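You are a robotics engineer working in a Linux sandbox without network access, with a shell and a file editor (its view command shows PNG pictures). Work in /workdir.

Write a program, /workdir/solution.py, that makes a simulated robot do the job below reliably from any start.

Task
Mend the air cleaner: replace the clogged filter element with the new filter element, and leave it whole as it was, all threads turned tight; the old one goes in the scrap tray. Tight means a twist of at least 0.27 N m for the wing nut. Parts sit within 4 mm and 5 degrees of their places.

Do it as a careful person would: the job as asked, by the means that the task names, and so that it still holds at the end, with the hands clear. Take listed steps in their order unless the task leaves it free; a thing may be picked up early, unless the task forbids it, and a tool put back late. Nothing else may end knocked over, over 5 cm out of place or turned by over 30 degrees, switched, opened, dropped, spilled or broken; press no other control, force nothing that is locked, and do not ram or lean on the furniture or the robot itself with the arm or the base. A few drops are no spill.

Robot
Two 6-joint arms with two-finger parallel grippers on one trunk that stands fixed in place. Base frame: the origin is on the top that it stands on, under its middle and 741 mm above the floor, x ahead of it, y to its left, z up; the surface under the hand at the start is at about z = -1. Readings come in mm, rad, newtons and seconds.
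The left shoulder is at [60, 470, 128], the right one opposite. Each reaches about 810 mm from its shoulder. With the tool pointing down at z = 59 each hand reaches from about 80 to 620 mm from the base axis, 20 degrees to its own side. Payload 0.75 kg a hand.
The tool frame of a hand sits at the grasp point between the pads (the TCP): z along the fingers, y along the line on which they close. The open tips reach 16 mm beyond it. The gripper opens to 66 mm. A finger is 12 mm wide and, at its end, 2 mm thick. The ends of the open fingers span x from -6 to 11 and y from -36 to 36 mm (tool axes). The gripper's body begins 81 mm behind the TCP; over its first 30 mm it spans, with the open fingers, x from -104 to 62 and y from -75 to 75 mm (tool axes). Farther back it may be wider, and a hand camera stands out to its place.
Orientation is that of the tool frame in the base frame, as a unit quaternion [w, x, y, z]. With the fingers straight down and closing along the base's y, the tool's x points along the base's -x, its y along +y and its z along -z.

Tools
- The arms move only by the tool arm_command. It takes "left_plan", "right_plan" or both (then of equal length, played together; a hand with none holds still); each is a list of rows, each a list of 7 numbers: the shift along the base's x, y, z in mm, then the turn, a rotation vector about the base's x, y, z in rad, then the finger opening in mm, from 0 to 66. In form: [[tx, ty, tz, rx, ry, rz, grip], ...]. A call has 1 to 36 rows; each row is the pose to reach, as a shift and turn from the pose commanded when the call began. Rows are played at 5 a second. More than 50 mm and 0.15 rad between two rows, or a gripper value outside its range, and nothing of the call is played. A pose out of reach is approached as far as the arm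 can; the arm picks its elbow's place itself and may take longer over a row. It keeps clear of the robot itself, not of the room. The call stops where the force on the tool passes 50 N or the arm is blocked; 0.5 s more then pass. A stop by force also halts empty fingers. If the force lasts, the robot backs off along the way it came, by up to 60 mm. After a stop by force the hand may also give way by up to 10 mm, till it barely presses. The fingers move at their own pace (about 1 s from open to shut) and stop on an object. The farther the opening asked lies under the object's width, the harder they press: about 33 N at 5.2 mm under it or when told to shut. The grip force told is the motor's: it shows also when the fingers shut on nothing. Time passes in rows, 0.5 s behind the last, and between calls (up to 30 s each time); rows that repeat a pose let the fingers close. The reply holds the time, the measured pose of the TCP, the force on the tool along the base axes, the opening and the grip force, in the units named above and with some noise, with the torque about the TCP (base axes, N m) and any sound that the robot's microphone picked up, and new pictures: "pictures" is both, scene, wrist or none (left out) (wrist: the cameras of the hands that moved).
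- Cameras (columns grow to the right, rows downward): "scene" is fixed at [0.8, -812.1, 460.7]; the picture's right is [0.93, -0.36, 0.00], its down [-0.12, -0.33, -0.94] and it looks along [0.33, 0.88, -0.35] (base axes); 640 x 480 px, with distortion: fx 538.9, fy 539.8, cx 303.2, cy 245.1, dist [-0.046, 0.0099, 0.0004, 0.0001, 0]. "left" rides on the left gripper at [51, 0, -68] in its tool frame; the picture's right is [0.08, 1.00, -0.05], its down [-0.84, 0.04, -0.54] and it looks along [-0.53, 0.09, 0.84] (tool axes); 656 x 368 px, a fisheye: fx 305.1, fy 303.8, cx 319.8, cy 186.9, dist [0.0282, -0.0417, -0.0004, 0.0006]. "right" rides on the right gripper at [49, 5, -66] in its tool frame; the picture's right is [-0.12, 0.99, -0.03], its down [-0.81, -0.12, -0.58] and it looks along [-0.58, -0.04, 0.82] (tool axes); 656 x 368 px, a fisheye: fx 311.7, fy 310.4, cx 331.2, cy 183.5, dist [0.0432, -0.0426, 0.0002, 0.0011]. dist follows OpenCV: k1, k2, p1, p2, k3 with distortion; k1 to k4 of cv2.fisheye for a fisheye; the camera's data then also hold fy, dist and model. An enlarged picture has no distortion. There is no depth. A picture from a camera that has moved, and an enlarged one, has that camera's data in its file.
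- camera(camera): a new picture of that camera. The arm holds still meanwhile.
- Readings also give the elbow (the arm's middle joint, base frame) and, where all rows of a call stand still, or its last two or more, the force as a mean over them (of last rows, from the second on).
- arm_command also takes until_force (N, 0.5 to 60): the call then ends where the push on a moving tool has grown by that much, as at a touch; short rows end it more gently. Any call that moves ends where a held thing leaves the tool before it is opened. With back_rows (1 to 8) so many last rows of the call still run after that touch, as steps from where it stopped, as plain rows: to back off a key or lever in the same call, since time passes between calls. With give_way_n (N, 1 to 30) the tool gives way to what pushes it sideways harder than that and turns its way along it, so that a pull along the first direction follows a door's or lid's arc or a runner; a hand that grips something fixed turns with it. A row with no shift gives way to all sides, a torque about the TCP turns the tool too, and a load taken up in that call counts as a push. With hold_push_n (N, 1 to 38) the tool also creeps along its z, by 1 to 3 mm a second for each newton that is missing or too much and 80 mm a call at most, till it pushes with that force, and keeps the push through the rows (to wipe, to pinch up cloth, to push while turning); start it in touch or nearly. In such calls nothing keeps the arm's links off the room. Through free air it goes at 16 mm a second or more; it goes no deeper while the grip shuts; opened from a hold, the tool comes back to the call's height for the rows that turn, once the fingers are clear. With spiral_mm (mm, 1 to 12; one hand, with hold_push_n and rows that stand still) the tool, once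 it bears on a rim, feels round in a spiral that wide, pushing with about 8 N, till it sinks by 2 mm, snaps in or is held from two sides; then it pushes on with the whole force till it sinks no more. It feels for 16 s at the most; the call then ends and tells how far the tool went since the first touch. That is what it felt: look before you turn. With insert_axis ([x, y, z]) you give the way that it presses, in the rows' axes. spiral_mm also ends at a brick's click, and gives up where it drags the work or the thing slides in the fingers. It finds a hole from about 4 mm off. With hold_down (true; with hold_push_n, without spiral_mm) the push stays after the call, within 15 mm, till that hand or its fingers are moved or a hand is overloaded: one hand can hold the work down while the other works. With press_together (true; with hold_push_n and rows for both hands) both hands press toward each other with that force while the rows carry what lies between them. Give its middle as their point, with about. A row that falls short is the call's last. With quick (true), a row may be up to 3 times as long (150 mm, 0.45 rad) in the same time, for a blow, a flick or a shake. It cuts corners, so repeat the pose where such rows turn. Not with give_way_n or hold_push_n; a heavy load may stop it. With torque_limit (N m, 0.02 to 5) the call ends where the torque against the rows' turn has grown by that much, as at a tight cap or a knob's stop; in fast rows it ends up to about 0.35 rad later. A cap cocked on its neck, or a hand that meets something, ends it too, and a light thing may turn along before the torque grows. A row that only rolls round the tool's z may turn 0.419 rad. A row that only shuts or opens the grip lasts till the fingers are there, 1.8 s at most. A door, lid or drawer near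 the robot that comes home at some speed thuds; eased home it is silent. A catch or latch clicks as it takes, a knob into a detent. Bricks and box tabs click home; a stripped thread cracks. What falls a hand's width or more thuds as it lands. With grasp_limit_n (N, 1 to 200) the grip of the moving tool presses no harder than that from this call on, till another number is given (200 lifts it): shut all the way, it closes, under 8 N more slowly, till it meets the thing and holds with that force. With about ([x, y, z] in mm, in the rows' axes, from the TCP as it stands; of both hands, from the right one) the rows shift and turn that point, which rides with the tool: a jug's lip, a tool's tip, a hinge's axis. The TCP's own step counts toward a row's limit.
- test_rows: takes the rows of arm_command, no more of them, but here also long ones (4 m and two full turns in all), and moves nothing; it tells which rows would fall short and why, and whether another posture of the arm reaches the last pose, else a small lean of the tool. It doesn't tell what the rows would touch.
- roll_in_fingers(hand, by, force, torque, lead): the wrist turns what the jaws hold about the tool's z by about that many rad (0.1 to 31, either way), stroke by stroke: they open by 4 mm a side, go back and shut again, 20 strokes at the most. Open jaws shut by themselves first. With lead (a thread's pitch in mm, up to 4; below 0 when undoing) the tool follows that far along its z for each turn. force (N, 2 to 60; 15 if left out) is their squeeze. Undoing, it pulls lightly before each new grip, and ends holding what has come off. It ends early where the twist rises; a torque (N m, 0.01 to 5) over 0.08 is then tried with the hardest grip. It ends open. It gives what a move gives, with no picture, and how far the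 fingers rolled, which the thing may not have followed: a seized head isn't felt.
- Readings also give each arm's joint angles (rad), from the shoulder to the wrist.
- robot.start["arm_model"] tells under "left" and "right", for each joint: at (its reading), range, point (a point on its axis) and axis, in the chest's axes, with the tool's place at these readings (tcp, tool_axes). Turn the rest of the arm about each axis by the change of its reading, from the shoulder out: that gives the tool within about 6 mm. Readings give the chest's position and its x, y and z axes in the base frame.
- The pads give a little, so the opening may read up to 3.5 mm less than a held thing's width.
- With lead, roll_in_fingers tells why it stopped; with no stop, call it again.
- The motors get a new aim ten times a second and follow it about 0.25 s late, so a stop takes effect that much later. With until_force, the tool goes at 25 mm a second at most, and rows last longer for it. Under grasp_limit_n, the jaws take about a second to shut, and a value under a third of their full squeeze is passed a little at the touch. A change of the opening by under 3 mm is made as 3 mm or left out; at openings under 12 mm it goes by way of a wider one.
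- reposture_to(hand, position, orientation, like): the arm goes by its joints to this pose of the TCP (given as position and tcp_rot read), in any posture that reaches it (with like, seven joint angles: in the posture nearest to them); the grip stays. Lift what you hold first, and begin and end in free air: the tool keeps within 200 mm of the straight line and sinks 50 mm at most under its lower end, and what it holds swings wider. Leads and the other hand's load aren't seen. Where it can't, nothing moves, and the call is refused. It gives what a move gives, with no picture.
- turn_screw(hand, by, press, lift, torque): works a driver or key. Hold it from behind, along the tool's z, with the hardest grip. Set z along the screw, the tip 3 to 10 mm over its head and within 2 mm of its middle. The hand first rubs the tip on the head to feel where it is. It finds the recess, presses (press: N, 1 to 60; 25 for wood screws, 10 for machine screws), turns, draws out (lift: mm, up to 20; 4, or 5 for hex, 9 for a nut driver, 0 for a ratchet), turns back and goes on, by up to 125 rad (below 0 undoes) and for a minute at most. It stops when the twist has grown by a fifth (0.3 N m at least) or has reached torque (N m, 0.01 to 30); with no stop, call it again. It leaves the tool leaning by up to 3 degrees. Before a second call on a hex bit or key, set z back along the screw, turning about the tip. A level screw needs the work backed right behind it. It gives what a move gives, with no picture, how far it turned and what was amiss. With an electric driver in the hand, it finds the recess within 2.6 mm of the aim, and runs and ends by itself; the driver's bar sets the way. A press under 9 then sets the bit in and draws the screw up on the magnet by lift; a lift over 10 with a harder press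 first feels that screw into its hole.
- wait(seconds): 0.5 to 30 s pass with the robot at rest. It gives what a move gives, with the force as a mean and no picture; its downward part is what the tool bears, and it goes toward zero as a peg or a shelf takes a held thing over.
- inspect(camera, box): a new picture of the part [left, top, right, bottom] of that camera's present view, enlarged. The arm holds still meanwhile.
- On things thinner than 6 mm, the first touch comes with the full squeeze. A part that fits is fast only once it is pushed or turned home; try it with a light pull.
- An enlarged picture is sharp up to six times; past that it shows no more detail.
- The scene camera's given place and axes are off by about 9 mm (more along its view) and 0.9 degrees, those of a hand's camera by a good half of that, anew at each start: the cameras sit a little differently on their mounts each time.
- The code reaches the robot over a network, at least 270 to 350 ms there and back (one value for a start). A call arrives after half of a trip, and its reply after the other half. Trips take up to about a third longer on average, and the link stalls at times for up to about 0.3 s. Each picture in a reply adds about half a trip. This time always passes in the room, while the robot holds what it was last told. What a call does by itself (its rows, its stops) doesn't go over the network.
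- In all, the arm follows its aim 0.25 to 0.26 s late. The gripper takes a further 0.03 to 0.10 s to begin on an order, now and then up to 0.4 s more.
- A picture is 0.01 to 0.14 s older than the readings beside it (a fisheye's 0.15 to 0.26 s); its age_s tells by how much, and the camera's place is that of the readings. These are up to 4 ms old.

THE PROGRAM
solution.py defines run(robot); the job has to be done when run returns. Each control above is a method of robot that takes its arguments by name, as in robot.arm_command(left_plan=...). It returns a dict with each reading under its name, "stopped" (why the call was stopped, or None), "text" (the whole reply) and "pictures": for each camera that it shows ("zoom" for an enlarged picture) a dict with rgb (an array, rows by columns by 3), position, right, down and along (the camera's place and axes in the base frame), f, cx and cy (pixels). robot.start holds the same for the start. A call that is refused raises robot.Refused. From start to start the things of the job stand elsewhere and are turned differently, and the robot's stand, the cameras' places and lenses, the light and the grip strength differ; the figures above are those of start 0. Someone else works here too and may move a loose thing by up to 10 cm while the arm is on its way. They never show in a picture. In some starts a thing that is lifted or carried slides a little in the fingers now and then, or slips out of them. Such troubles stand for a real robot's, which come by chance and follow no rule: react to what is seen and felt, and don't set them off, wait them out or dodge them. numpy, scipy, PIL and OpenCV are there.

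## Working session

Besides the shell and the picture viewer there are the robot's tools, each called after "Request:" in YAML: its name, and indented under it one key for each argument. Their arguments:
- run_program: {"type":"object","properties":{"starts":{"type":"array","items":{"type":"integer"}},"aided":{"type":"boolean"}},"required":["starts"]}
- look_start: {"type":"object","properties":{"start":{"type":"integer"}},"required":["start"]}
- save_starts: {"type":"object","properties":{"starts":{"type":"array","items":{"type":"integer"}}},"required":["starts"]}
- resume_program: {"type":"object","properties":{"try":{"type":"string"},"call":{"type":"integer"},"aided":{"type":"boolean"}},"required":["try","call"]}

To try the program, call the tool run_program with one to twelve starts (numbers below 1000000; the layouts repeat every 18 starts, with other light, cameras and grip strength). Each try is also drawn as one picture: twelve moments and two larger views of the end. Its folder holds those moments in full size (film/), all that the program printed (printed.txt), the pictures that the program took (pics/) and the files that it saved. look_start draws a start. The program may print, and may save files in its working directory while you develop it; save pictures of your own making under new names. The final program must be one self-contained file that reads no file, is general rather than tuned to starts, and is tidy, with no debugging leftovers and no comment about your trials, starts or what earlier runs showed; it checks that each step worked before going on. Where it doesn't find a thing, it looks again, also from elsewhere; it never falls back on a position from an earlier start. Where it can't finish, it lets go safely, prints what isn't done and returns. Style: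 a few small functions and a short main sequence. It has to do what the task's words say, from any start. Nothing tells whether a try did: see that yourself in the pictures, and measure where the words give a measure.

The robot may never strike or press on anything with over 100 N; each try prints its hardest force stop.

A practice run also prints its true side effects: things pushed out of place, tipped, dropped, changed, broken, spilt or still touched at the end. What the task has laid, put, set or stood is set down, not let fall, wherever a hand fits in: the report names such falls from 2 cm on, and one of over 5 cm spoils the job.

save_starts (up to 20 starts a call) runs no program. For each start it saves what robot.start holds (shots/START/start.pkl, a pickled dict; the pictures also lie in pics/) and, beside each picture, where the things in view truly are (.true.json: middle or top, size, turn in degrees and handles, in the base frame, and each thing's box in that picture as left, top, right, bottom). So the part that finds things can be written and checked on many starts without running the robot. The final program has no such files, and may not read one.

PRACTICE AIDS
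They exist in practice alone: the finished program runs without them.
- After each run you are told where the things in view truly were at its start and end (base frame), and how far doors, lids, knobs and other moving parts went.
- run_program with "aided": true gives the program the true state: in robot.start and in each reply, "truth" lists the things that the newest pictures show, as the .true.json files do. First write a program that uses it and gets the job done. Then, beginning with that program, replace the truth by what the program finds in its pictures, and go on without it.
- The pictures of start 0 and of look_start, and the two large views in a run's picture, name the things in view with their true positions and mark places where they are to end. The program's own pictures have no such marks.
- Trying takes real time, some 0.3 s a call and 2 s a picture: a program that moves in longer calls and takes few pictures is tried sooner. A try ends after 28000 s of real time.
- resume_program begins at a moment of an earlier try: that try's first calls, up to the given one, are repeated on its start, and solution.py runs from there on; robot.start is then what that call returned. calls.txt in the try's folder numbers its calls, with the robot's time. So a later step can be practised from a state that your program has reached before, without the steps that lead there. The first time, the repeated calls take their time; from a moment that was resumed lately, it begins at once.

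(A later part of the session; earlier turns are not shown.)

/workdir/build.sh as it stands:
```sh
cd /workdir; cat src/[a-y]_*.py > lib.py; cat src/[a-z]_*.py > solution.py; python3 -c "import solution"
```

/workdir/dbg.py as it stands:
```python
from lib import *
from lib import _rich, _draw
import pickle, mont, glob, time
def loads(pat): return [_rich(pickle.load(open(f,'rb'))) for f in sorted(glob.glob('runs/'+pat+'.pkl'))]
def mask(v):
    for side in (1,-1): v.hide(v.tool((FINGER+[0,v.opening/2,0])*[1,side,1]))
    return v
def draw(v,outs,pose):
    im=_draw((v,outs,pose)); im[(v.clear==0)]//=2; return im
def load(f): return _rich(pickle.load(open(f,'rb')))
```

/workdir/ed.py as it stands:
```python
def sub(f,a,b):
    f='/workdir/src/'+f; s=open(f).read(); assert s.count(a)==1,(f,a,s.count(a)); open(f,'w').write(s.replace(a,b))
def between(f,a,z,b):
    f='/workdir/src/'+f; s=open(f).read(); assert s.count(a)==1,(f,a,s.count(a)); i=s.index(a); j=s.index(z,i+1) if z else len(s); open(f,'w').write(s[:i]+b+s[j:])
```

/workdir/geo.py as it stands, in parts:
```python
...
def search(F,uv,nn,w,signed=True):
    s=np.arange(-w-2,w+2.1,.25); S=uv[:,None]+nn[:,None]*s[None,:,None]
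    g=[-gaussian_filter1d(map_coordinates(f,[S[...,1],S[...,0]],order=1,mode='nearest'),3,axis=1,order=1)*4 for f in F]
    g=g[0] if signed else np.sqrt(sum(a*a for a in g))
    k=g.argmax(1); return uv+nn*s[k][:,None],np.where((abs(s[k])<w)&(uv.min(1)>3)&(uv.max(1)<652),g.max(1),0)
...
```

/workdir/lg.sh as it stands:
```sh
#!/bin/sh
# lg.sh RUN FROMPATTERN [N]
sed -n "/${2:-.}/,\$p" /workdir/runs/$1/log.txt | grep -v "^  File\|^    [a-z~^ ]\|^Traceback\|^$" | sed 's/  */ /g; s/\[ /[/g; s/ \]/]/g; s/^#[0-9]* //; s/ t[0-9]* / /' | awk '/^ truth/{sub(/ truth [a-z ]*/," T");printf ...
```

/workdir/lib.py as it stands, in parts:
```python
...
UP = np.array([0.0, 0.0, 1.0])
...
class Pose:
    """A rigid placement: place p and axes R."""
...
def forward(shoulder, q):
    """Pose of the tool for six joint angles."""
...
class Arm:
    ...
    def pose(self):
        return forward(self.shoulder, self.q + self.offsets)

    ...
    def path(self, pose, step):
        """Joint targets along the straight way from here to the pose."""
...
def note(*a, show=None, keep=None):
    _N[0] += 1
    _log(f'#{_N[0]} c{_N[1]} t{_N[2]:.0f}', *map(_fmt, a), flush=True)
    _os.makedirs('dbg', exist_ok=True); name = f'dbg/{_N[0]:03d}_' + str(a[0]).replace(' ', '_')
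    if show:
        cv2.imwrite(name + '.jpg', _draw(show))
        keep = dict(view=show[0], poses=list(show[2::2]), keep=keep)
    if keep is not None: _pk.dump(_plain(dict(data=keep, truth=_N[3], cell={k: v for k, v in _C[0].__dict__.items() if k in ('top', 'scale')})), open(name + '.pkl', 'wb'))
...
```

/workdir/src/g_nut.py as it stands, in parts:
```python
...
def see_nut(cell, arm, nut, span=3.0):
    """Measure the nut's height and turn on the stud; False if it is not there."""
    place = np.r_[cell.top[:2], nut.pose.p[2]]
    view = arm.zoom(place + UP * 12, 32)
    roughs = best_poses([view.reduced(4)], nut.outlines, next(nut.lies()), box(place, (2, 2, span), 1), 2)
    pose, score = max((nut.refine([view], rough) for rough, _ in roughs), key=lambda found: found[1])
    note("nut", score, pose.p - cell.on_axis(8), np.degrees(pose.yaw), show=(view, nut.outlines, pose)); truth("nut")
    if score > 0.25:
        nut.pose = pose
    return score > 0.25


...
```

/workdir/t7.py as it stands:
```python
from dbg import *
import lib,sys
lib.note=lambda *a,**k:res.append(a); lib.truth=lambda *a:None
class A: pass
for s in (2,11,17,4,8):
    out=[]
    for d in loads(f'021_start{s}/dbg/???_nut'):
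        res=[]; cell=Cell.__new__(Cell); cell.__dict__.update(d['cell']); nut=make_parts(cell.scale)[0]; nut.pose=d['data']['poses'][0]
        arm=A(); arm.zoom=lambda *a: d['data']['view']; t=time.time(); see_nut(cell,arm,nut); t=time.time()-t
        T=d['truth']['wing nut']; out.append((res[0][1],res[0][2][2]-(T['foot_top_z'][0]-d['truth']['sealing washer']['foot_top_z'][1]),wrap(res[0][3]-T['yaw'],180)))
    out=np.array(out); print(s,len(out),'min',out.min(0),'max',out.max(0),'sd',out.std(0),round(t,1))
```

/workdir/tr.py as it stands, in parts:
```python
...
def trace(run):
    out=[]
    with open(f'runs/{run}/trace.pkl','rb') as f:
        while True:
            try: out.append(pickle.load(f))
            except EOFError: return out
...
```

View /tmp/m.jpg

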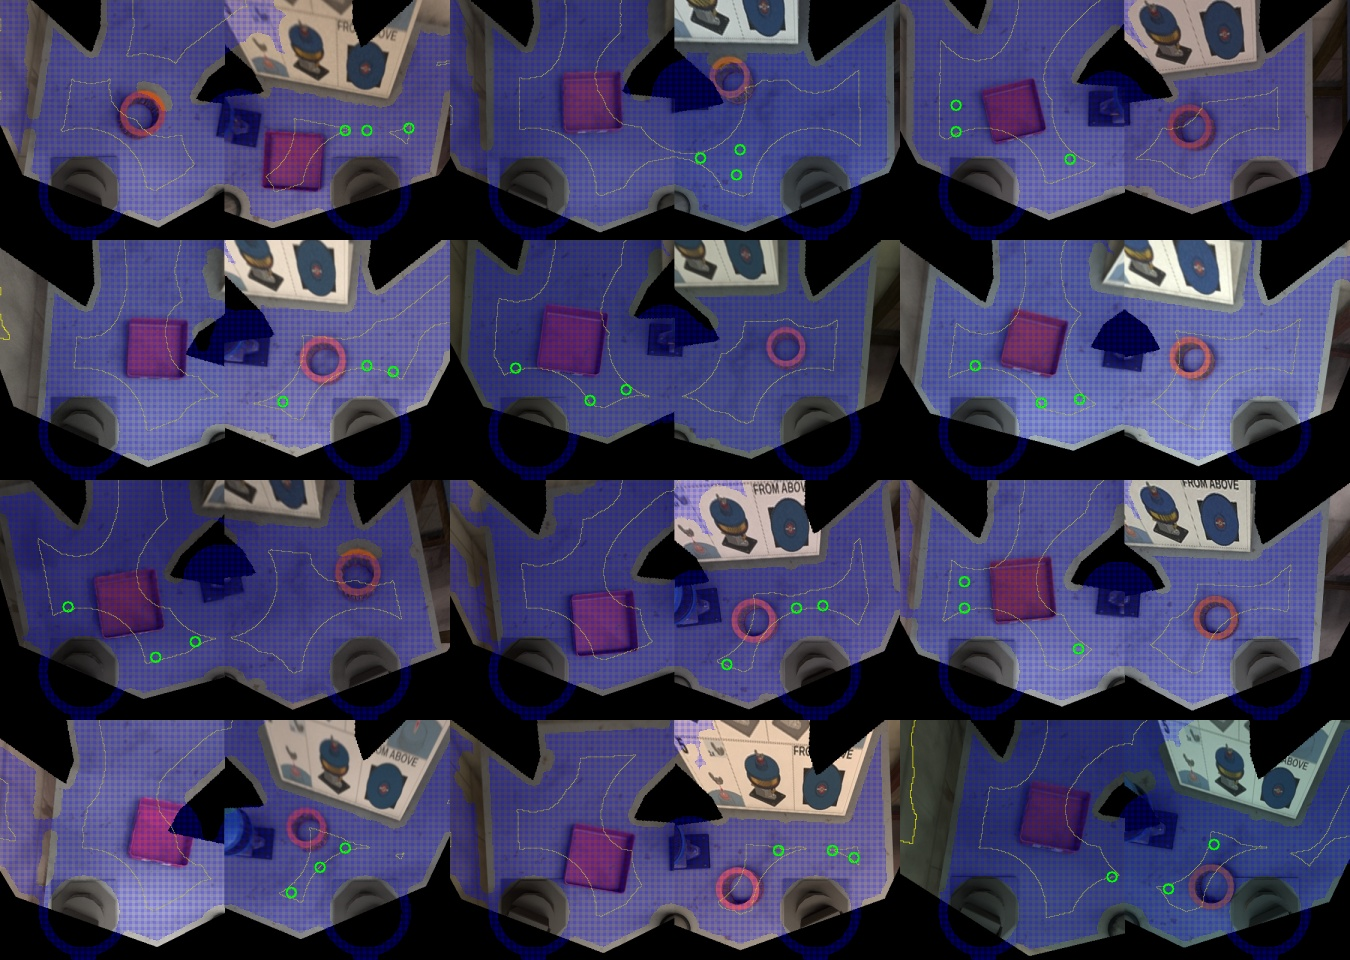

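```bash
cd /workdir && cat > /tmp/e.py <<'E'
import sys; sys.path.insert(0,'/workdir')
from ed import *
sub('g_nut.py','''    note("nut"''','''    sight = pose(UP * 9) - view.pose.p
    pose.p += sight * (sight[:2] @ (place - pose.p)[:2]) / (sight[:2] @ sight[:2])
    note("nut"''')
sub('g_nut.py','''    if score > 0.25:
        nut.pose = pose
    return score > 0.25''','''    if score > nut.least_score:
        nut.pose = Pose(np.r_[place[:2], pose.p[2]], pose.R)
    return score > nut.least_score''')
E
python3 /tmp/e.py; sh build.sh; sed -i 's/(2,11,17,4,8)/(2,11,17,4,8,6,12,15)/; s/,round(t,1))/,"mean",out.mean(0)[1].round(1))/' t7.py; python3 t7.py
```

```text
2 20 min [ 0.5  -2.27 -2.02] max [ 0.69 -0.15 -0.87] sd [0.05 0.47 0.28] mean -1.6
11 12 min [ 0.59 -1.64 -1.77] max [ 0.7   0.17 -0.78] sd [0.03 0.6  0.33] mean -0.4
17 23 min [ 0.51 -1.97 -1.45] max [0.74 1.12 0.27] sd [0.05 0.68 0.42] mean -0.3
4 6 min [ 0.59 -1.25 -0.9 ] max [ 0.68  0.42 -0.03] sd [0.03 0.49 0.3 ] mean -0.4
8 25 min [ 0.56 -1.65 -1.38] max [ 0.72 -0.12 -0.01] sd [0.05 0.44 0.37] mean -0.8
6 21 min [ 0.57 -1.86 -0.01] max [ 0.64 -0.03  1.22] sd [0.02 0.44 0.29] mean -1.1
12 23 min [ 0.53 -1.51 -0.27] max [0.72 0.17 1.11] sd [0.04 0.46 0.38] mean -0.9
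15 25 min [ 0.49 -1.41 -1.33] max [0.67 0.12 0.49] sd [0.04 0.4  0.4 ] mean -0.8
```

Request:
run_program:
  starts: [18,19,21,22,23,25,27,28,29,31,32,34]
  aided: true

```text
start 18: the program ran to its end; ended at 1243 s after 681 calls; force stops 0; side effects: none; picture: runs/022_start18/film.png
truly, at the start (base frame, mm): new filter element middle [195.0, -300.0, 18.0], turned 165.0 degrees; air cleaner lid middle [359.0, -46.0, 116.0], turned -101.0 degrees; sealing washer middle [359.0, -46.0, 133.0], turned -101.0 degrees; wing nut middle [359.0, -46.0, 146.0], turned -101.0 degrees; clogged filter element middle [359.0, -46.0, 91.0], turned -101.0 degrees; scrap top [385.0, 304.0, 3.0], turned -114.0 degrees; scrap tray middle [385.0, 304.0, 16.0], turned -114.0 degrees; air cleaner leaflet middle [596.0, -249.0, 133.0], turned -103.0 degrees
truly, at the end (base frame, mm): new filter element middle [359.0, -45.0, 91.0], turned 157.0 degrees; air cleaner lid middle [360.0, -46.0, 116.0], turned -111.0 degrees; sealing washer middle [359.0, -46.0, 133.0], turned -89.0 degrees; wing nut middle [359.0, -46.0, 146.0], turned -106.0 degrees; clogged filter element middle [385.0, 300.0, 23.0], turned -143.0 degrees; scrap top [385.0, 304.0, 3.0], turned -114.0 degrees; scrap tray middle [385.0, 304.0, 16.0], turned -114.0 degrees

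start 19: the program ran to its end; ended at 1472 s after 596 calls; force stops 3, the hardest at 59 N; side effects: none; picture: runs/022_start19/film.png
truly, at the start (base frame, mm): new filter element middle [400.0, -213.0, 18.0], turned 64.0 degrees; air cleaner lid middle [371.0, -53.0, 117.0], turned -89.0 degrees; sealing washer middle [371.0, -53.0, 134.0], turned -89.0 degrees; wing nut middle [371.0, -53.0, 148.0], turned -89.0 degrees; clogged filter element middle [371.0, -53.0, 91.0], turned -89.0 degrees; scrap top [343.0, 283.0, 2.0], turned -88.0 degrees; scrap tray middle [343.0, 283.0, 13.0], turned -88.0 degrees; air cleaner leaflet middle [641.0, -190.0, 141.0], turned -91.0 degrees
truly, at the end (base frame, mm): new filter element middle [400.0, -213.0, 18.0], turned 64.0 degrees; air cleaner lid middle [372.0, -53.0, 117.0], turned -84.0 degrees; sealing washer middle [371.0, -35.0, 134.0], turned -78.0 degrees; wing nut middle [300.0, -206.0, 5.0], turned -158.0 degrees; clogged filter element middle [371.0, -55.0, 91.0], turned -88.0 degrees; scrap top [343.0, 283.0, 2.0], turned -88.0 degrees; scrap tray middle [343.0, 283.0, 13.0], turned -88.0 degrees
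Stopped: the wing nut could not be brought to its place. Not done: unscrew the wing nut, take off the sealing washer, take off the lid, scrap the clogged element, fit on the new element, fit on the lid, fit on the sealing washer, screw on the wing nut, tighten the wing nut.

start 21: the program ran to its end; ended at 1988 s after 757 calls; force stops 1, the hardest at 61 N; side effects: ac nut was turned back after it was tightened; picture: runs/022_start21/film.png
truly, at the start (base frame, mm): new filter element middle [259.0, -286.0, 19.0], turned 173.0 degrees; air cleaner lid middle [382.0, 19.0, 125.0], turned -84.0 degrees; sealing washer middle [382.0, 19.0, 143.0], turned -84.0 degrees; wing nut middle [382.0, 19.0, 157.0], turned -84.0 degrees; clogged filter element middle [382.0, 19.0, 97.0], turned -84.0 degrees; scrap top [322.0, 361.0, 2.0], turned -77.0 degrees; scrap tray middle [322.0, 361.0, 13.0], turned -77.0 degrees
truly, at the end (base frame, mm): new filter element middle [259.0, -286.0, 19.0], turned 173.0 degrees; air cleaner lid middle [383.0, 19.0, 125.0], turned -84.0 degrees; sealing washer middle [383.0, 19.0, 143.0], turned -79.0 degrees; wing nut middle [382.0, 19.0, 160.0], turned -53.0 degrees; clogged filter element middle [383.0, 19.0, 97.0], turned -84.0 degrees; scrap top [322.0, 361.0, 2.0], turned -77.0 degrees; scrap tray middle [322.0, 361.0, 13.0], turned -77.0 degrees
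Stopped: the wing nut could not be brought to its place. Not done: unscrew the wing nut, take off the sealing washer, take off the lid, scrap the clogged element, fit on the new element, fit on the lid, fit on the sealing washer, screw on the wing nut, tighten the wing nut.

start 22: the program ran to its end; ended at 1293 s after 707 calls; force stops 0; side effects: none; picture: runs/022_start22/film.png
truly, at the start (base frame, mm): new filter element middle [282.0, -337.0, 18.0], turned -145.0 degrees; air cleaner lid middle [338.0, -73.0, 131.0], turned -95.0 degrees; sealing washer middle [338.0, -73.0, 151.0], turned -95.0 degrees; wing nut middle [338.0, -73.0, 167.0], turned -95.0 degrees; clogged filter element middle [338.0, -73.0, 102.0], turned -95.0 degrees; scrap top [319.0, 241.0, -1.0], turned -92.0 degrees; air cleaner leaflet middle [595.0, -200.0, 131.0], turned -95.0 degrees; scrap tray middle [319.0, 241.0, 10.0], turned -92.0 degrees
truly, at the end (base frame, mm): new filter element middle [340.0, -72.0, 102.0], turned -115.0 degrees; air cleaner lid middle [338.0, -73.0, 131.0], turned -94.0 degrees; sealing washer middle [338.0, -73.0, 151.0], turned -95.0 degrees; wing nut middle [338.0, -73.0, 167.0], turned -3.0 degrees; clogged filter element middle [327.0, 245.0, 21.0], turned -32.0 degrees; scrap top [320.0, 240.0, -1.0], turned -92.0 degrees; scrap tray middle [320.0, 240.0, 10.0], turned -92.0 degrees

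start 23: the program ran to its end; ended at 1179 s after 679 calls; force stops 0; side effects: none; picture: runs/022_start23/film.png
truly, at the start (base frame, mm): new filter element middle [361.0, -309.0, 15.0], turned -83.0 degrees; air cleaner lid middle [399.0, 26.0, 120.0], turned -94.0 degrees; sealing washer middle [399.0, 26.0, 138.0], turned -94.0 degrees; wing nut middle [399.0, 26.0, 153.0], turned -112.0 degrees; clogged filter element middle [399.0, 26.0, 92.0], turned -94.0 degrees; scrap top [387.0, 379.0, -2.0], turned -90.0 degrees; scrap tray middle [387.0, 379.0, 11.0], turned -90.0 degrees; air cleaner leaflet middle [641.0, -74.0, 125.0], turned -84.0 degrees
truly, at the end (base frame, mm): new filter element middle [399.0, 26.0, 92.0], turned 28.0 degrees; air cleaner lid middle [400.0, 27.0, 120.0], turned -86.0 degrees; sealing washer middle [400.0, 26.0, 138.0], turned -91.0 degrees; wing nut middle [399.0, 26.0, 152.0], turned -35.0 degrees; clogged filter element middle [390.0, 374.0, 19.0], turned -120.0 degrees; scrap top [387.0, 379.0, -2.0], turned -90.0 degrees; scrap tray middle [387.0, 379.0, 11.0], turned -90.0 degrees

start 25: the program ran to its end; ended at 1412 s after 792 calls; force stops 0; side effects: none; picture: runs/022_start25/film.png
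truly, at the start (base frame, mm): new filter element middle [373.0, -368.0, 22.0], turned -1.0 degrees; air cleaner lid middle [384.0, -88.0, 135.0], turned -91.0 degrees; sealing washer middle [384.0, -88.0, 154.0], turned -91.0 degrees; wing nut middle [384.0, -88.0, 170.0], turned 16.0 degrees; clogged filter element middle [384.0, -88.0, 105.0], turned -91.0 degrees; scrap top [372.0, 229.0, 4.0], turned -97.0 degrees; scrap tray middle [372.0, 229.0, 15.0], turned -97.0 degrees
truly, at the end (base frame, mm): new filter element middle [385.0, -88.0, 105.0], turned 40.0 degrees; air cleaner lid middle [386.0, -88.0, 134.0], turned -99.0 degrees; sealing washer middle [385.0, -88.0, 154.0], turned -92.0 degrees; wing nut middle [384.0, -88.0, 169.0], turned -121.0 degrees; clogged filter element middle [375.0, 223.0, 26.0], turned -89.0 degrees; scrap top [372.0, 229.0, 4.0], turned -97.0 degrees; scrap tray middle [372.0, 229.0, 15.0], turned -97.0 degrees

start 27: the program ran to its end; ended at 948 s after 541 calls; force stops 1, the hardest at 50 N; side effects: none; picture: runs/022_start27/film.png
truly, at the start (base frame, mm): new filter element middle [359.0, -443.0, 22.0], turned -131.0 degrees; air cleaner lid middle [359.0, 12.0, 134.0], turned -78.0 degrees; sealing washer middle [359.0, 12.0, 153.0], turned -78.0 degrees; wing nut middle [359.0, 12.0, 169.0], turned -78.0 degrees; clogged filter element middle [359.0, 12.0, 105.0], turned -78.0 degrees; scrap top [274.0, 328.0, 4.0], turned -81.0 degrees; scrap tray middle [274.0, 328.0, 16.0], turned -81.0 degrees; air cleaner leaflet middle [674.0, -129.0, 128.0], turned -96.0 degrees
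truly, at the end (base frame, mm): new filter element middle [360.0, 13.0, 105.0], turned -141.0 degrees; air cleaner lid middle [360.0, 11.0, 134.0], turned -78.0 degrees; sealing washer middle [215.0, 546.0, 4.0], turned -1.0 degrees; wing nut middle [109.0, 237.0, 10.0], turned 101.0 degrees; clogged filter element middle [280.0, 330.0, 26.0], turned -17.0 degrees; scrap top [274.0, 328.0, 4.0], turned -81.0 degrees; scrap tray middle [274.0, 328.0, 16.0], turned -81.0 degrees
Stopped: the sealing washer could not be brought to its place. Not done: fit on the sealing washer, screw on the wing nut, tighten the wing nut.

start 28: the program ran to its end; ended at 1249 s after 719 calls; force stops 0; side effects: none; picture: runs/022_start28/film.png
truly, at the start (base frame, mm): new filter element middle [227.0, -280.0, 20.0], turned -167.0 degrees; air cleaner lid middle [277.0, -77.0, 129.0], turned -83.0 degrees; sealing washer middle [277.0, -77.0, 148.0], turned -83.0 degrees; wing nut middle [277.0, -77.0, 164.0], turned 50.0 degrees; clogged filter element middle [277.0, -77.0, 101.0], turned -83.0 degrees; scrap top [214.0, 250.0, 2.0], turned -84.0 degrees; air cleaner leaflet middle [535.0, -262.0, 133.0], turned -87.0 degrees; scrap tray middle [214.0, 250.0, 15.0], turned -84.0 degrees
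truly, at the end (base frame, mm): new filter element middle [277.0, -76.0, 101.0], turned -157.0 degrees; air cleaner lid middle [277.0, -76.0, 129.0], turned -76.0 degrees; sealing washer middle [277.0, -78.0, 148.0], turned -93.0 degrees; wing nut middle [277.0, -77.0, 163.0], turned -10.0 degrees; clogged filter element middle [214.0, 244.0, 24.0], turned -129.0 degrees; scrap top [214.0, 250.0, 2.0], turned -84.0 degrees; scrap tray middle [214.0, 250.0, 15.0], turned -84.0 degrees; air cleaner leaflet middle [535.0, -262.0, 133.0], turned -87.0 degrees

start 29: the program ran to its end; ended at 1451 s after 818 calls; force stops 0; side effects: none; picture: runs/022_start29/film.png
truly, at the start (base frame, mm): new filter element middle [235.0, -315.0, 13.0], turned 39.0 degrees; air cleaner lid middle [313.0, 20.0, 121.0], turned -95.0 degrees; sealing washer middle [313.0, 20.0, 140.0], turned -95.0 degrees; wing nut middle [313.0, 20.0, 155.0], turned -95.0 degrees; clogged filter element middle [313.0, 20.0, 93.0], turned -95.0 degrees; scrap top [327.0, 346.0, -5.0], turned -84.0 degrees; air cleaner leaflet middle [571.0, -217.0, 124.0], turned -94.0 degrees; scrap tray middle [327.0, 346.0, 6.0], turned -84.0 degrees
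truly, at the end (base frame, mm): new filter element middle [314.0, 21.0, 93.0], turned 9.0 degrees; air cleaner lid middle [313.0, 19.0, 121.0], turned -85.0 degrees; sealing washer middle [313.0, 19.0, 140.0], turned -94.0 degrees; wing nut middle [313.0, 20.0, 155.0], turned -97.0 degrees; clogged filter element middle [331.0, 346.0, 16.0], turned -55.0 degrees; scrap top [327.0, 346.0, -5.0], turned -84.0 degrees; scrap tray middle [327.0, 346.0, 6.0], turned -84.0 degrees

start 31: the program ran to its end; ended at 2920 s after 1217 calls; force stops 2, the hardest at 64 N; side effects: ac washer was dropped, not set down; picture: runs/022_start31/film.png
truly, at the start (base frame, mm): new filter element middle [291.0, 293.0, 13.0], turned -26.0 degrees; air cleaner lid middle [271.0, -45.0, 123.0], turned -101.0 degrees; sealing washer middle [271.0, -45.0, 142.0], turned -101.0 degrees; wing nut middle [271.0, -45.0, 158.0], turned -101.0 degrees; clogged filter element middle [271.0, -45.0, 94.0], turned -101.0 degrees; scrap top [155.0, -241.0, -6.0], turned -94.0 degrees; scrap tray middle [155.0, -241.0, 6.0], turned -94.0 degrees; air cleaner leaflet middle [500.0, -346.0, 129.0], turned -100.0 degrees
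truly, at the end (base frame, mm): new filter element middle [272.0, -43.0, 94.0], turned -116.0 degrees; air cleaner lid middle [264.0, -31.0, 138.0], turned -108.0 degrees; sealing washer middle [284.0, -214.0, 5.0], turned 67.0 degrees; wing nut middle [257.0, -398.0, 1.0], turned 20.0 degrees; clogged filter element middle [151.0, -237.0, 16.0], turned -97.0 degrees; scrap top [156.0, -240.0, -6.0], turned -94.0 degrees; scrap tray middle [156.0, -240.0, 6.0], turned -94.0 degrees; air cleaner leaflet middle [500.0, -346.0, 129.0], turned -100.0 degrees
Stopped: the sealing washer could not be brought to its place. Not done: fit on the sealing washer, screw on the wing nut, tighten the wing nut.

start 32: the program ran to its end; ended at 1265 s after 713 calls; force stops 0; side effects: none; picture: runs/022_start32/film.png
truly, at the start (base frame, mm): new filter element middle [333.0, -396.0, 17.0], turned -103.0 degrees; air cleaner lid middle [384.0, -79.0, 130.0], turned -90.0 degrees; sealing washer middle [384.0, -79.0, 149.0], turned -90.0 degrees; wing nut middle [384.0, -79.0, 165.0], turned -90.0 degrees; clogged filter element middle [384.0, -79.0, 101.0], turned -90.0 degrees; scrap top [363.0, 249.0, -1.0], turned -83.0 degrees; scrap tray middle [363.0, 249.0, 10.0], turned -83.0 degrees; air cleaner leaflet middle [654.0, -264.0, 118.0], turned -111.0 degrees
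truly, at the end (base frame, mm): new filter element middle [384.0, -80.0, 101.0], turned -73.0 degrees; air cleaner lid middle [385.0, -78.0, 130.0], turned -97.0 degrees; sealing washer middle [384.0, -79.0, 149.0], turned -99.0 degrees; wing nut middle [384.0, -79.0, 165.0], turned 3.0 degrees; clogged filter element middle [374.0, 253.0, 21.0], turned -37.0 degrees; scrap top [363.0, 249.0, -1.0], turned -83.0 degrees; scrap tray middle [363.0, 249.0, 10.0], turned -83.0 degrees

start 34: the program ran to its end; ended at 1241 s after 696 calls; force stops 0; side effects: none; picture: runs/022_start34/film.png
truly, at the start (base frame, mm): new filter element middle [215.0, -268.0, 19.0], turned -7.0 degrees; air cleaner lid middle [313.0, -126.0, 131.0], turned -101.0 degrees; sealing washer middle [313.0, -126.0, 150.0], turned -101.0 degrees; wing nut middle [313.0, -126.0, 166.0], turned -101.0 degrees; clogged filter element middle [313.0, -126.0, 102.0], turned -101.0 degrees; scrap top [359.0, 216.0, 1.0], turned -113.0 degrees; air cleaner leaflet middle [537.0, -349.0, 123.0], turned -113.0 degrees; scrap tray middle [359.0, 216.0, 13.0], turned -113.0 degrees
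truly, at the end (base frame, mm): new filter element middle [314.0, -125.0, 102.0], turned 11.0 degrees; air cleaner lid middle [314.0, -125.0, 131.0], turned -101.0 degrees; sealing washer middle [313.0, -125.0, 150.0], turned -119.0 degrees; wing nut middle [313.0, -126.0, 166.0], turned 5.0 degrees; clogged filter element middle [357.0, 209.0, 23.0], turned -89.0 degrees; scrap top [359.0, 216.0, 1.0], turned -113.0 degrees; scrap tray middle [359.0, 216.0, 13.0], turned -113.0 degrees; air cleaner leaflet middle [537.0, -349.0, 123.0], turned -113.0 degrees
```

```bash
cd /workdir; for s in 19 21; do echo "== $s"; ./lg.sh 022_start$s "CHECKPOINT cal" 2000 | grep -B8 -A12 -m1 "TROUBLE\|search" | cut -c1-150; done
```

```text
== 19
c100 nut 0.67 [0.16 -0.32 0.38] 27.33 T[371.0, -53.0, 150.0] yaw -153.0 tilt 0 [140.0, 159.0]
c105 gripped 12.2 0.45
c109 nut 0.64 [0.07 -0.14 0.75] 27.2 T[371.0, -53.0, 150.0] yaw 27.0 tilt 0 [140.0, 160.0]
c114 gripped 12.2 0.45
c118 nut 0.67 [0.15 -0.31 1.87] 27.31 T[371.0, -53.0, 150.0] yaw -153.0 tilt 0 [141.0, 160.0]
c123 gripped 12.2 0.45
c130 pull 11 4.32 -23.4 12.2
 ! c133 stopped in row 2 (right hand): the held thing left the tool; the commanded pose is now the measured one
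c133 TROUBLE the wing nut slipped out of the fingers T[371.0, -53.0, 151.0] yaw 27.0 tilt 0 [141.0, 161.0]
c141 measured wing nut 0.6 [374.83 -49.56 142.07] [-0.12 0.47 2.04] 0.14 T[371.0, -53.0, 151.0] yaw 27.0 tilt 0 [141.0, 161.0]
c143 nut 0.67 [0.04 -0.04 2.58] 27.49 T[371.0, -53.0, 151.0] yaw 27.0 tilt 0 [141.0, 161.0]
c148 gripped 12.2 0.45
c150 pull 1 0.09 -17.3 12.2
c153 nut 0.67 [0.08 -0.15 3.03] 26.94 T[371.0, -53.0, 151.0] yaw -153.0 tilt 0 [142.0, 161.0]
c158 gripped 12.2 0.46
c163 pull 7 1.7 -14.3 12.2
c166 nut 0.63 [-0. 0.01 3.51] 27.32 T[371.0, -53.0, 152.0] yaw 27.0 tilt 0 [142.0, 162.0]
c171 gripped 12.2 0.45
c175 pull 5 0.16 -14.0 12.2
c178 nut 0.66 [0.11 -0.21 3.91] 27.33 T[371.0, -53.0, 152.0] yaw -153.0 tilt 0 [143.0, 162.0]
c183 gripped 12.2 0.45
== 21
c113 grip shift 60 [-0.16 0.7 2.43]
c114 nut 0.61 [-0.42 -0.08 0.28] 101.61 T[382.0, 19.0, 159.0] yaw -79.0 tilt 0 [149.0, 170.0]
c119 gripped 13.1 0.42
c122 grip shift 60 [0.16 0.09 -2.91]
c123 nut 0.64 [-0.43 -0.08 0.42] 101.45 T[382.0, 19.0, 160.0] yaw 101.0 tilt 0 [150.0, 170.0]
c128 gripped 13.3 0.43
c135 pull 11 3.4 -21.5 13.1
 ! c139 stopped in row 6 (left hand): the held thing left the tool; the commanded pose is now the measured one
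c139 TROUBLE the wing nut slipped out of the fingers T[382.0, 19.0, 160.0] yaw -53.0 tilt 0 [150.0, 171.0]
c147 measured wing nut 0.21 [336.99 65.1 126.84] [-11.74 8.17 -4.66] 0.16 T[382.0, 19.0, 160.0] yaw -53.0 tilt 0 [150.0, 171.0]
c151 search [348. 58. 131.51] T[382.0, 19.0, 160.0] yaw -53.0 tilt 0 [150.0, 171.0]
c151 hint wing nut [398. 16. 131.51] 0.52
c151 hint wing nut [428. -14. 131.51] 0.43
c151 hint wing nut [444. -78. -1.24] 0.28
c156 search [412. -78. -1.24] T[382.0, 19.0, 160.0] yaw -53.0 tilt 0 [150.0, 171.0]
c156 hint wing nut [316. 26. -1.24] 0.59
c156 hint wing nut [440. -30. -1.24] 0.22
c156 hint wing nut [376. 6. 131.51] 0.21
c160 search [248. -54. -1.24] T[382.0, 19.0, 160.0] yaw -53.0 tilt 0 [150.0, 171.0]
c160 hint wing nut [344. -46. -1.24] 0.46
c160 hint wing nut [270. -222. -1.24] 0.5
```

```bash
cd /workdir && for s in 27 31; do echo "== $s"; ./lg.sh 022_start$s "CHECKPOINT cal" 2000 | grep -B7 -A12 -m1 "TROUBLE\|search" | cut -c1-150; done; for s in 18 22 23 25 28 29 32 34; do ./lg.sh 022_start$s "CHECKPOINT cal" 2000 | grep "TROUBLE\| ! \|search" | cut -c1-120 | sed "s/^/$s: /"; done
```

```text
== 27
c137 gripped 14.0 0.44
 ! c145 stopped in row 5 (left hand): the held thing left the tool; the commanded pose is now the measured one
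c145 pull 13 18.17 -8.2 0.0
c149 nut 0.64 [-0.04 -0.01 3.56] 98.1 T[359.0, 12.0, 172.0] yaw 98.0 tilt 0 [161.0, 183.0]
c158 gripped 14.2 0.44
c164 pull 9 5.91 -7.0 14.0
 ! c167 stopped in row 2 (left hand): the force on the tool passed its limit at 50 N (the readings are from after the stop); the commanded
c167 TROUBLE the left arm was stopped on its way T[359.0, 12.0, 173.0] yaw -81.0 tilt 0 [162.0, 184.0]
 ! c168 stopped in row 3 (left hand): the held thing left the tool; the commanded pose is now the measured one
c168 TROUBLE the wing nut slipped out of the fingers
c172 measured wing nut 0.6 [359.13 13.81 164.17] [0.12 0.22 3.82] 0.25 T[359.0, 12.0, 173.0] yaw -82.0 tilt 0 [162.0, 184.0]
c174 nut 0.63 [-0.01 -0. 3.71] 98.08 T[359.0, 12.0, 173.0] yaw -82.0 tilt 0 [162.0, 184.0]
c183 corrected 7 [1.81 -2.61 -13.35 -1.02 -0.64 0.13]
c186 gripped 0.0 0.44
c188 grip shift 60 [-1.2 0.72 10.1]
c189 nut 0.57 [0.42 0.14 3.98] 98.88 T[359.0, 12.0, 173.0] yaw -82.0 tilt 0 [162.0, 184.0]
c196 grip shift 0 [1.33 -0.63 1.73]
c196 gripped 14.0 0.43
c201 pull 7 1.59 -12.6 14.0
c203 grip shift 60 [0.77 -0.42 -4.54]
== 31
c436 measured lid 0.75 [274.37 -45.31 111.45] [-0.71 -0.23 0.21] 0.66 T[270.0, -45.0, 123.0] yaw -93.0 tilt 0 [109.0, 137.0]
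CHECKPOINT fit_on_lid call 436
c441 measured sealing washer 0.75 [265.27 -468.79 -7.45] [0.34 0.91 0.99] 3.02 T[261.0, -470.0, -5.0] yaw -160.0 tilt 0 [-9.0, 0.0]
c441 grasp sealing washer right lean 0.0 cost 0.08 [-0.02 -0.2 2.61 0.02 0.71 0.04]
c443 hover sealing washer 0.72 [-0. -0.64 -0.61] T[261.0, -470.0, -5.0] yaw -160.0 tilt 0 [-9.0, 0.0]
c452 held sealing washer 0.6 26.3 [2.73 0.07 21.85] [-0.88 0.07 1.61 -0.02 -0.03 -0.] T[262.0, -470.0, 22.0] yaw -159.0 tilt 0 [17.0, 27.0]
 ! c455 stopped in row 12 (right hand): the held thing left the tool; the commanded pose is now the measured one
c455 TROUBLE the sealing washer slipped out of the fingers T[284.0, -214.0, 5.0] yaw 67.0 tilt 90 [-10.0, 20.0]
c463 measured sealing washer 0.0 [281.57 -244.79 -10.75] [10.79 -8.37 -2.31] 0.0 T[284.0, -214.0, 5.0] yaw 67.0 tilt 90 [-10.0, 20.0]
c467 search [272. -238. -8.44] T[284.0, -214.0, 5.0] yaw 67.0 tilt 90 [-10.0, 20.0]
c467 hint sealing washer [288. -210. -8.44] 0.18
c467 hint sealing washer [144. -148. -8.44] 0.38
c472 measured sealing washer 0.1 [136.95 -159.66 -23.41] [-7.05 -11.66 -14.97] 8.08 T[284.0, -214.0, 5.0] yaw 67.0 tilt 90 [-10.0, 20.0]
c472 hint sealing washer [128. -318. -8.44] 0.19
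c477 search [172. -126. -8.44] T[284.0, -214.0, 5.0] yaw 67.0 tilt 90 [-10.0, 20.0]
c477 hint sealing washer [292. -218. -8.44] 0.75
c482 measured sealing washer 0.22 [294.01 -211.35 -3.74] [2.01 6.65 4.71] 21.27 T[284.0, -214.0, 5.0] yaw 67.0 tilt 90 [-10.0, 20.0]
c482 hint sealing washer [158.67 -160.67 -8.44] 0.23
c488 measured sealing washer 0.09 [152.09 -154.27 -24.66] [-6.57 6.4 -16.22] 0.42 T[284.0, -214.0, 5.0] yaw 67.0 tilt 90 [-10.0, 20.0]
c488 hint sealing washer [140. -158. -8.44] 0.16
25:  ! c186 stopped in row 3 (right hand): the held thing left the tool; the commanded pose is now the measured one
25: c186 TROUBLE the wing nut slipped out of the fingers T[384.0, -88.0, 174.0] yaw -156.0 tilt 0 [164.0, 185.0]
29: c420 TROUBLE the lid is no longer where it was T[115.0, 234.0, 5.0] yaw -125.0 tilt 0 [-9.0, 19.0]
29: c432 search [144. 158. -10.74] T[115.0, 234.0, 5.0] yaw -125.0 tilt 0 [-9.0, 19.0]
```

```bash
cd /workdir && cat > tz.py <<'E'
from dbg import *
import sys
f=open(f'runs/{sys.argv[1]}/trace.pkl','rb'); T=[]
try:
    while 1: T.append(pickle.load(f))
except EOFError: pass
z0=None
for t in T:
    if int(sys.argv[2])<=t['call']<=int(sys.argv[3]):
        F=lambda q: forward(np.zeros(3),q).p
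        if z0 is None: z0=F(t['q0'])
        print(t['call'],'tgt',round(F(t['targets'][-1])[2]-z0[2],1),'at',(F(t['q'])-z0).round(1),'F',np.round(t['force']),end=' | ')
print()
E
python3 tz.py 022_start27 138 168; echo; python3 tz.py 022_start19 124 133; echo; python3 tz.py 022_start21 129 139; echo; python3 tz.py 022_start25 176 186; ./lg.sh 022_start19 "c183 " 2000 | head -24 | cut -c1-150; ./lg.sh 022_start27 "CHECKPOINT fit_on_lid" 2000 | head -8 | cut -c1-150
```

```text
138 tgt -2.4 at [-1.1  7.9 -0.3] F [ 12. -17.   5.] | 139 tgt 0.7 at [-1.1  7.9 -0.4] F [ 5. -6. 11.] | 140 tgt 2.7 at [-1.2  7.9 -0.4] F [-3.  7.  2.] | 141 tgt 4.7 at [-1.2  7.9 -0.4] F [-12.  18.  -6.] | 142 tgt 6.7 at [-1.1  7.8 -0.3] F [-13.  18.  -6.] | 143 tgt 8.7 at [-1.   7.8 -0.2] F [-14.  19.  -9.] | 144 tgt 10.7 at [-1.1  8.2  0.8] F [ 0. -1. -9.] | 146 tgt 25.7 at [ 0.3  8.5 35.2] F [-14.  18. -10.] | 151 tgt 23.6 at [ 0.5  1.2 21.5] F [-9. 15. -7.] | 152 tgt -1.4 at [ 0.  -0.5  2. ] F [ 4. -3.  5.] | 153 tgt -1.5 at [ 0.1 -0.2  1.3] F [-6.  8. -2.] | 154 tgt -1.4 at [ 0.2 -0.2  1.3] F [-1.  1.  2.] | 155 tgt -1.4 at [-0.3  0.8 -2.5] F [ 5. -7.  6.] | 159 tgt -2.3 at [-0.9  6.7 -2.9] F [ 10. -14.   0.] | 160 tgt -1.9 at [-1.   6.7 -2.9] F [-11.  16.  -3.] | 161 tgt 0.1 at [-0.9  6.7 -2.8] F [-12.  18.  -8.] | 162 tgt 2.1 at [-1.   7.4 -2.4] F [ -6.  10. -12.] | 163 tgt 4.1 at [-1.1  7.  -1.8] F [-15.  20.  -6.] | 164 tgt 6.1 at [-1.   7.9  3. ] F [ 1. -0. -7.] | 165 tgt 23.1 at [-0.8  7.5  3.3] F [-18.  27. -25.] | 

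124 tgt 0.7 at [-7.  -3.6  0.5] F [ 2.  3. -0.] | 125 tgt 1.5 at [-7.  -3.5  0.5] F [-4. -6. -6.] | 126 tgt 3.5 at [-6.9 -3.6  0.6] F [ -9. -12.  -2.] | 127 tgt 5.5 at [-6.9 -3.6  0.6] F [-8. -9. -4.] | 128 tgt 7.5 at [-6.9 -3.5  0.7] F [-13. -17. -11.] | 129 tgt 9.5 at [-7.5 -3.7  2. ] F [ 7. 10. -6.] | 130 tgt 11.5 at [-7.9 -4.1  4.9] F [-10. -12. -23.] | 131 tgt 26.5 at [-7.7 -3.5  8.5] F [-18. -25. -25.] | 

129 tgt -0.7 at [-1.2  7.1  1. ] F [ 14. -20.   2.] | 130 tgt 2.0 at [-1.2  7.1  1. ] F [ 2. -0.  2.] | 131 tgt 4.0 at [-1.2  7.1  1.1] F [-9. 14. -4.] | 132 tgt 6.0 at [-1.2  7.3  1.3] F [ 18. -23.   1.] | 133 tgt 8.0 at [-1.4  7.7  2. ] F [ -2.   6. -14.] | 134 tgt 10.0 at [-1.4  8.1  2.7] F [-2.  5. -8.] | 135 tgt 12.0 at [-1.3  8.7  4.4] F [ -4.   9. -22.] | 136 tgt 27.0 at [-1.1  8.5  5.1] F [ -2.   3. -14.] | 138 tgt 42.5 at [-1.   8.7  5.5] F [  9. -11. -15.] | 

178 tgt -0.4 at [-5.5 -2.5  0.2] F [14. 18.  7.] | 179 tgt 1.2 at [-5.6 -2.4  0.3] F [-2. -1.  2.] | 180 tgt 3.2 at [-5.5 -2.4  0.4] F [-14. -14.  -5.] | 181 tgt 5.2 at [-5.5 -2.3  0.6] F [-12. -16.  -6.] | 182 tgt 7.2 at [-5.4 -2.5  0.5] F [ -4.  -0. -11.] | 183 tgt 9.2 at [-6.2 -2.9  3.5] F [-12. -12. -27.] | 184 tgt 26.2 at [-6.2 -2.5  5. ] F [-19. -21. -28.] | 

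c183 gripped 12.2 0.45
c186 pull 3 3.79 -22.7 12.5
 ! c187 stopped in row 9 (right hand): the held thing left the tool; the commanded pose is now the measured one
c190 nut 0.69 [-0.02 0.04 4.78] 27.65 T[371.0, -53.0, 153.0] yaw 27.0 tilt 0 [143.0, 162.0]
c196 gripped 12.2 0.44
c202 pull 9 3.23 -22.8 12.5
 ! c204 stopped in row 1 (right hand): the held thing left the tool; the commanded pose is now the measured one
c206 nut 0.68 [0.06 -0.13 4.95] 25.95 T[371.0, -53.0, 153.0] yaw -154.0 tilt 0 [144.0, 163.0]
c212 gripped 12.2 0.47
c218 pull 9 3.73 -23.0 12.3
c222 TROUBLE the wing nut slipped out of the fingers T[188.0, -237.0, 189.0] yaw -120.0 tilt 5 [178.0, 200.0]
 ! c224 ['heard: thud']
c230 measured wing nut 0.02 [211.09 -215.86 6.7] [10.04 5.83 9.17] 0.0 T[300.0, -206.0, 5.0] yaw -158.0 tilt 90 [-2.0, 11.0]
c234 search [200. -222. -2.47] T[300.0, -206.0, 5.0] yaw -158.0 tilt 90 [-2.0, 11.0]
c234 hint wing nut [308. -206. -2.47] 0.61
c234 hint wing nut [348. -214. -2.47] 0.53
c234 hint wing nut [356. -242. -2.47] 0.45
c238 search [312. -122. -2.47] T[300.0, -206.0, 5.0] yaw -158.0 tilt 90 [-2.0, 11.0]
c238 hint wing nut [308. -210. -2.47] 0.55
c238 hint wing nut [416. -254. -2.47] 0.59
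c238 hint wing nut [440. -182. -2.47] 0.47
c242 search [336. -286. -2.47] T[300.0, -206.0, 5.0] yaw -158.0 tilt 90 [-2.0, 11.0]
c242 hint wing nut [308. -206. -2.47] 0.68

CHECKPOINT fit_on_lid call 461
c466 measured sealing washer 0.66 [277.99 523.24 -2.57] [-0.72 0.3 -1.68] 2.86 T[279.0, 522.0, 4.0] yaw -11.0 tilt 0 [0.0, 9.0]
c466 grasp sealing washer left lean 0.2 cost 1.92 [0.22 -0.27 2.66 0.03 0.52 -0.06]
c468 hover sealing washer 0.01 [-2.69 0. 0.] T[215.0, 546.0, 4.0] yaw -1.0 tilt 0 [0.0, 9.0]
c468 TROUBLE the sealing washer is no longer where it was T[215.0, 546.0, 4.0] yaw -1.0 tilt 0 [0.0, 9.0]
c476 measured sealing washer 0.0 [272.42 512.76 -4.56] [-5.57 -10.48 -3.68] 0.0 T[215.0, 546.0, 4.0] yaw -1.0 tilt 0 [0.0, 9.0]
c480 search [276. 522. -0.89] T[215.0, 546.0, 4.0] yaw -1.0 tilt 0 [0.0, 9.0]
```

```bash
cd /workdir
./lg.sh 022_start27 "c480 " 2000 | head -8 | cut -c1-150; ./lg.sh 022_start27 "c480 " 2000 | grep TROUBLE | cut -c1-70; python3 - <<'E'
import pickle,glob,re,numpy as np
s=pickle.load(open('/workdir/shots/0/start.pkl','rb')); print(np.round(s['arm_model']['left']['range'],2).tolist())
for f in sorted(glob.glob('/workdir/runs/02[12]_*/log.txt')+glob.glob('/workdir/runs/019_*/log.txt')):
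    prev=None
    for l in open(f):
        m=re.search(r'(c\d+) t\d+ held ([a-z ]+) (-?[\d.]+) ([\d.]+) \[(.*?)\] \[(.*?)\]',l)
        if ' hover ' in l or ' pull ' in l or 'offered' in l or 'lowered' in l: prev=None
        if m:
            st=np.array(m[6].split(),float)
            if prev and (abs(st[:3]).max()>1.3 or abs(st[3:]).max()>2.5 or float(m[3])<0.33): print(f.split('/')[-2],m[1],m[2],m[3],m[4],m[5],'|',st)
            prev=m[2]
E
```

```text
c480 search [276. 522. -0.89] T[215.0, 546.0, 4.0] yaw -1.0 tilt 0 [0.0, 9.0]
c480 hint sealing washer [216. 548. -0.89] 1.0
c485 measured sealing washer 0.74 [214.61 547.76 -2.33] [-1.39 -0.24 -1.44] 2.97 T[215.0, 546.0, 4.0] yaw -1.0 tilt 0 [0.0, 9.0]
c485 grasp sealing washer left lean 0.2 cost 2.78 [0.66 -0.36 2.72 -0.28 0.75 1.66]
 ! c486 ["left hand out of reach, approached as far as the arm can: row 5 (row 5: the arm would meet the robot's body; short by 5.0 mm and
c486 TROUBLE the left arm was stopped on its way T[215.0, 546.0, 4.0] yaw -1.0 tilt 0 [0.0, 9.0]
c494 measured sealing washer 0.75 [214.7 547.49 -2.68] [0.09 -0.28 -1.79] 2.54 T[215.0, 546.0, 4.0] yaw -1.0 tilt 0 [0.0, 9.0]
c486 TROUBLE the left arm was stopped on its way T[215.0, 546.0, 4.0] 
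c495 TROUBLE the left arm was stopped on its way T[215.0, 546.0, 4.0] 
c504 TROUBLE the left arm was stopped on its way T[215.0, 546.0, 4.0] 
c513 TROUBLE the left arm was stopped on its way T[215.0, 546.0, 4.0] 
c522 TROUBLE the left arm was stopped on its way T[215.0, 546.0, 4.0] 
c531 TROUBLE the left arm was stopped on its way T[215.0, 546.0, 4.0] 
[[-3.05, 3.05], [-1.82, 1.22], [0.0, 0.0], [0.03, 3.11], [-3.05, 3.05], [-1.83, 2.2], [-3.05, 3.05]]
019_start16 c308 clogged element 0.58 16.3 21.99 57.94 45.44 | [ 4.34  0.06  2.87  1.31 -0.67  0.  ]
019_start7 c228 sealing washer 0.51 27.0  3.58  0.1  18.93 | [-0.01  0.07  2.04 -0.03 -0.02 -0.  ]
021_start15 c313 clogged element 0.94 16.2   1.37 -55.45  45.39 | [-0.16  0.13  2.56 -0.86 -0.24 -0.  ]
021_start2 c483 wing nut 0.41 13.7  5.71  0.51 20.18 | [ 1.46 -0.02  0.49 -0.12 -0.1  -1.  ]
021_start8 c263 sealing washer 0.47 24.8  3.23  0.07 19.5  | [ 0.61  0.08 -2.33  0.02  0.   -0.  ]
022_start18 c304 clogged element 0.27 15.0   6.43 -50.72  35.33 | [ 3.49 -0.1  -0.98 -0.68 -0.45  0.  ]
022_start18 c355 new element 0.95 14.1  4.26 50.54 39.54 | [ 1.48  0.09  3.04 -0.43  2.12 -0.  ]
022_start23 c384 lid 0.73 45.6  9.32  0.16 33.15 | [ 0.61 -0.13  2.44  0.32 -0.09  0.  ]
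022_start25 c309 lid 0.42 48.4  3.36 -0.08 35.47 | [-1.38 -0.2   1.93 -0.82  1.79 -0.01]
022_start28 c294 clogged element 0.95 16.0   2.83 -56.45  43.03 | [-0.21  0.09  3.97 -0.33  0.57  0.  ]
```

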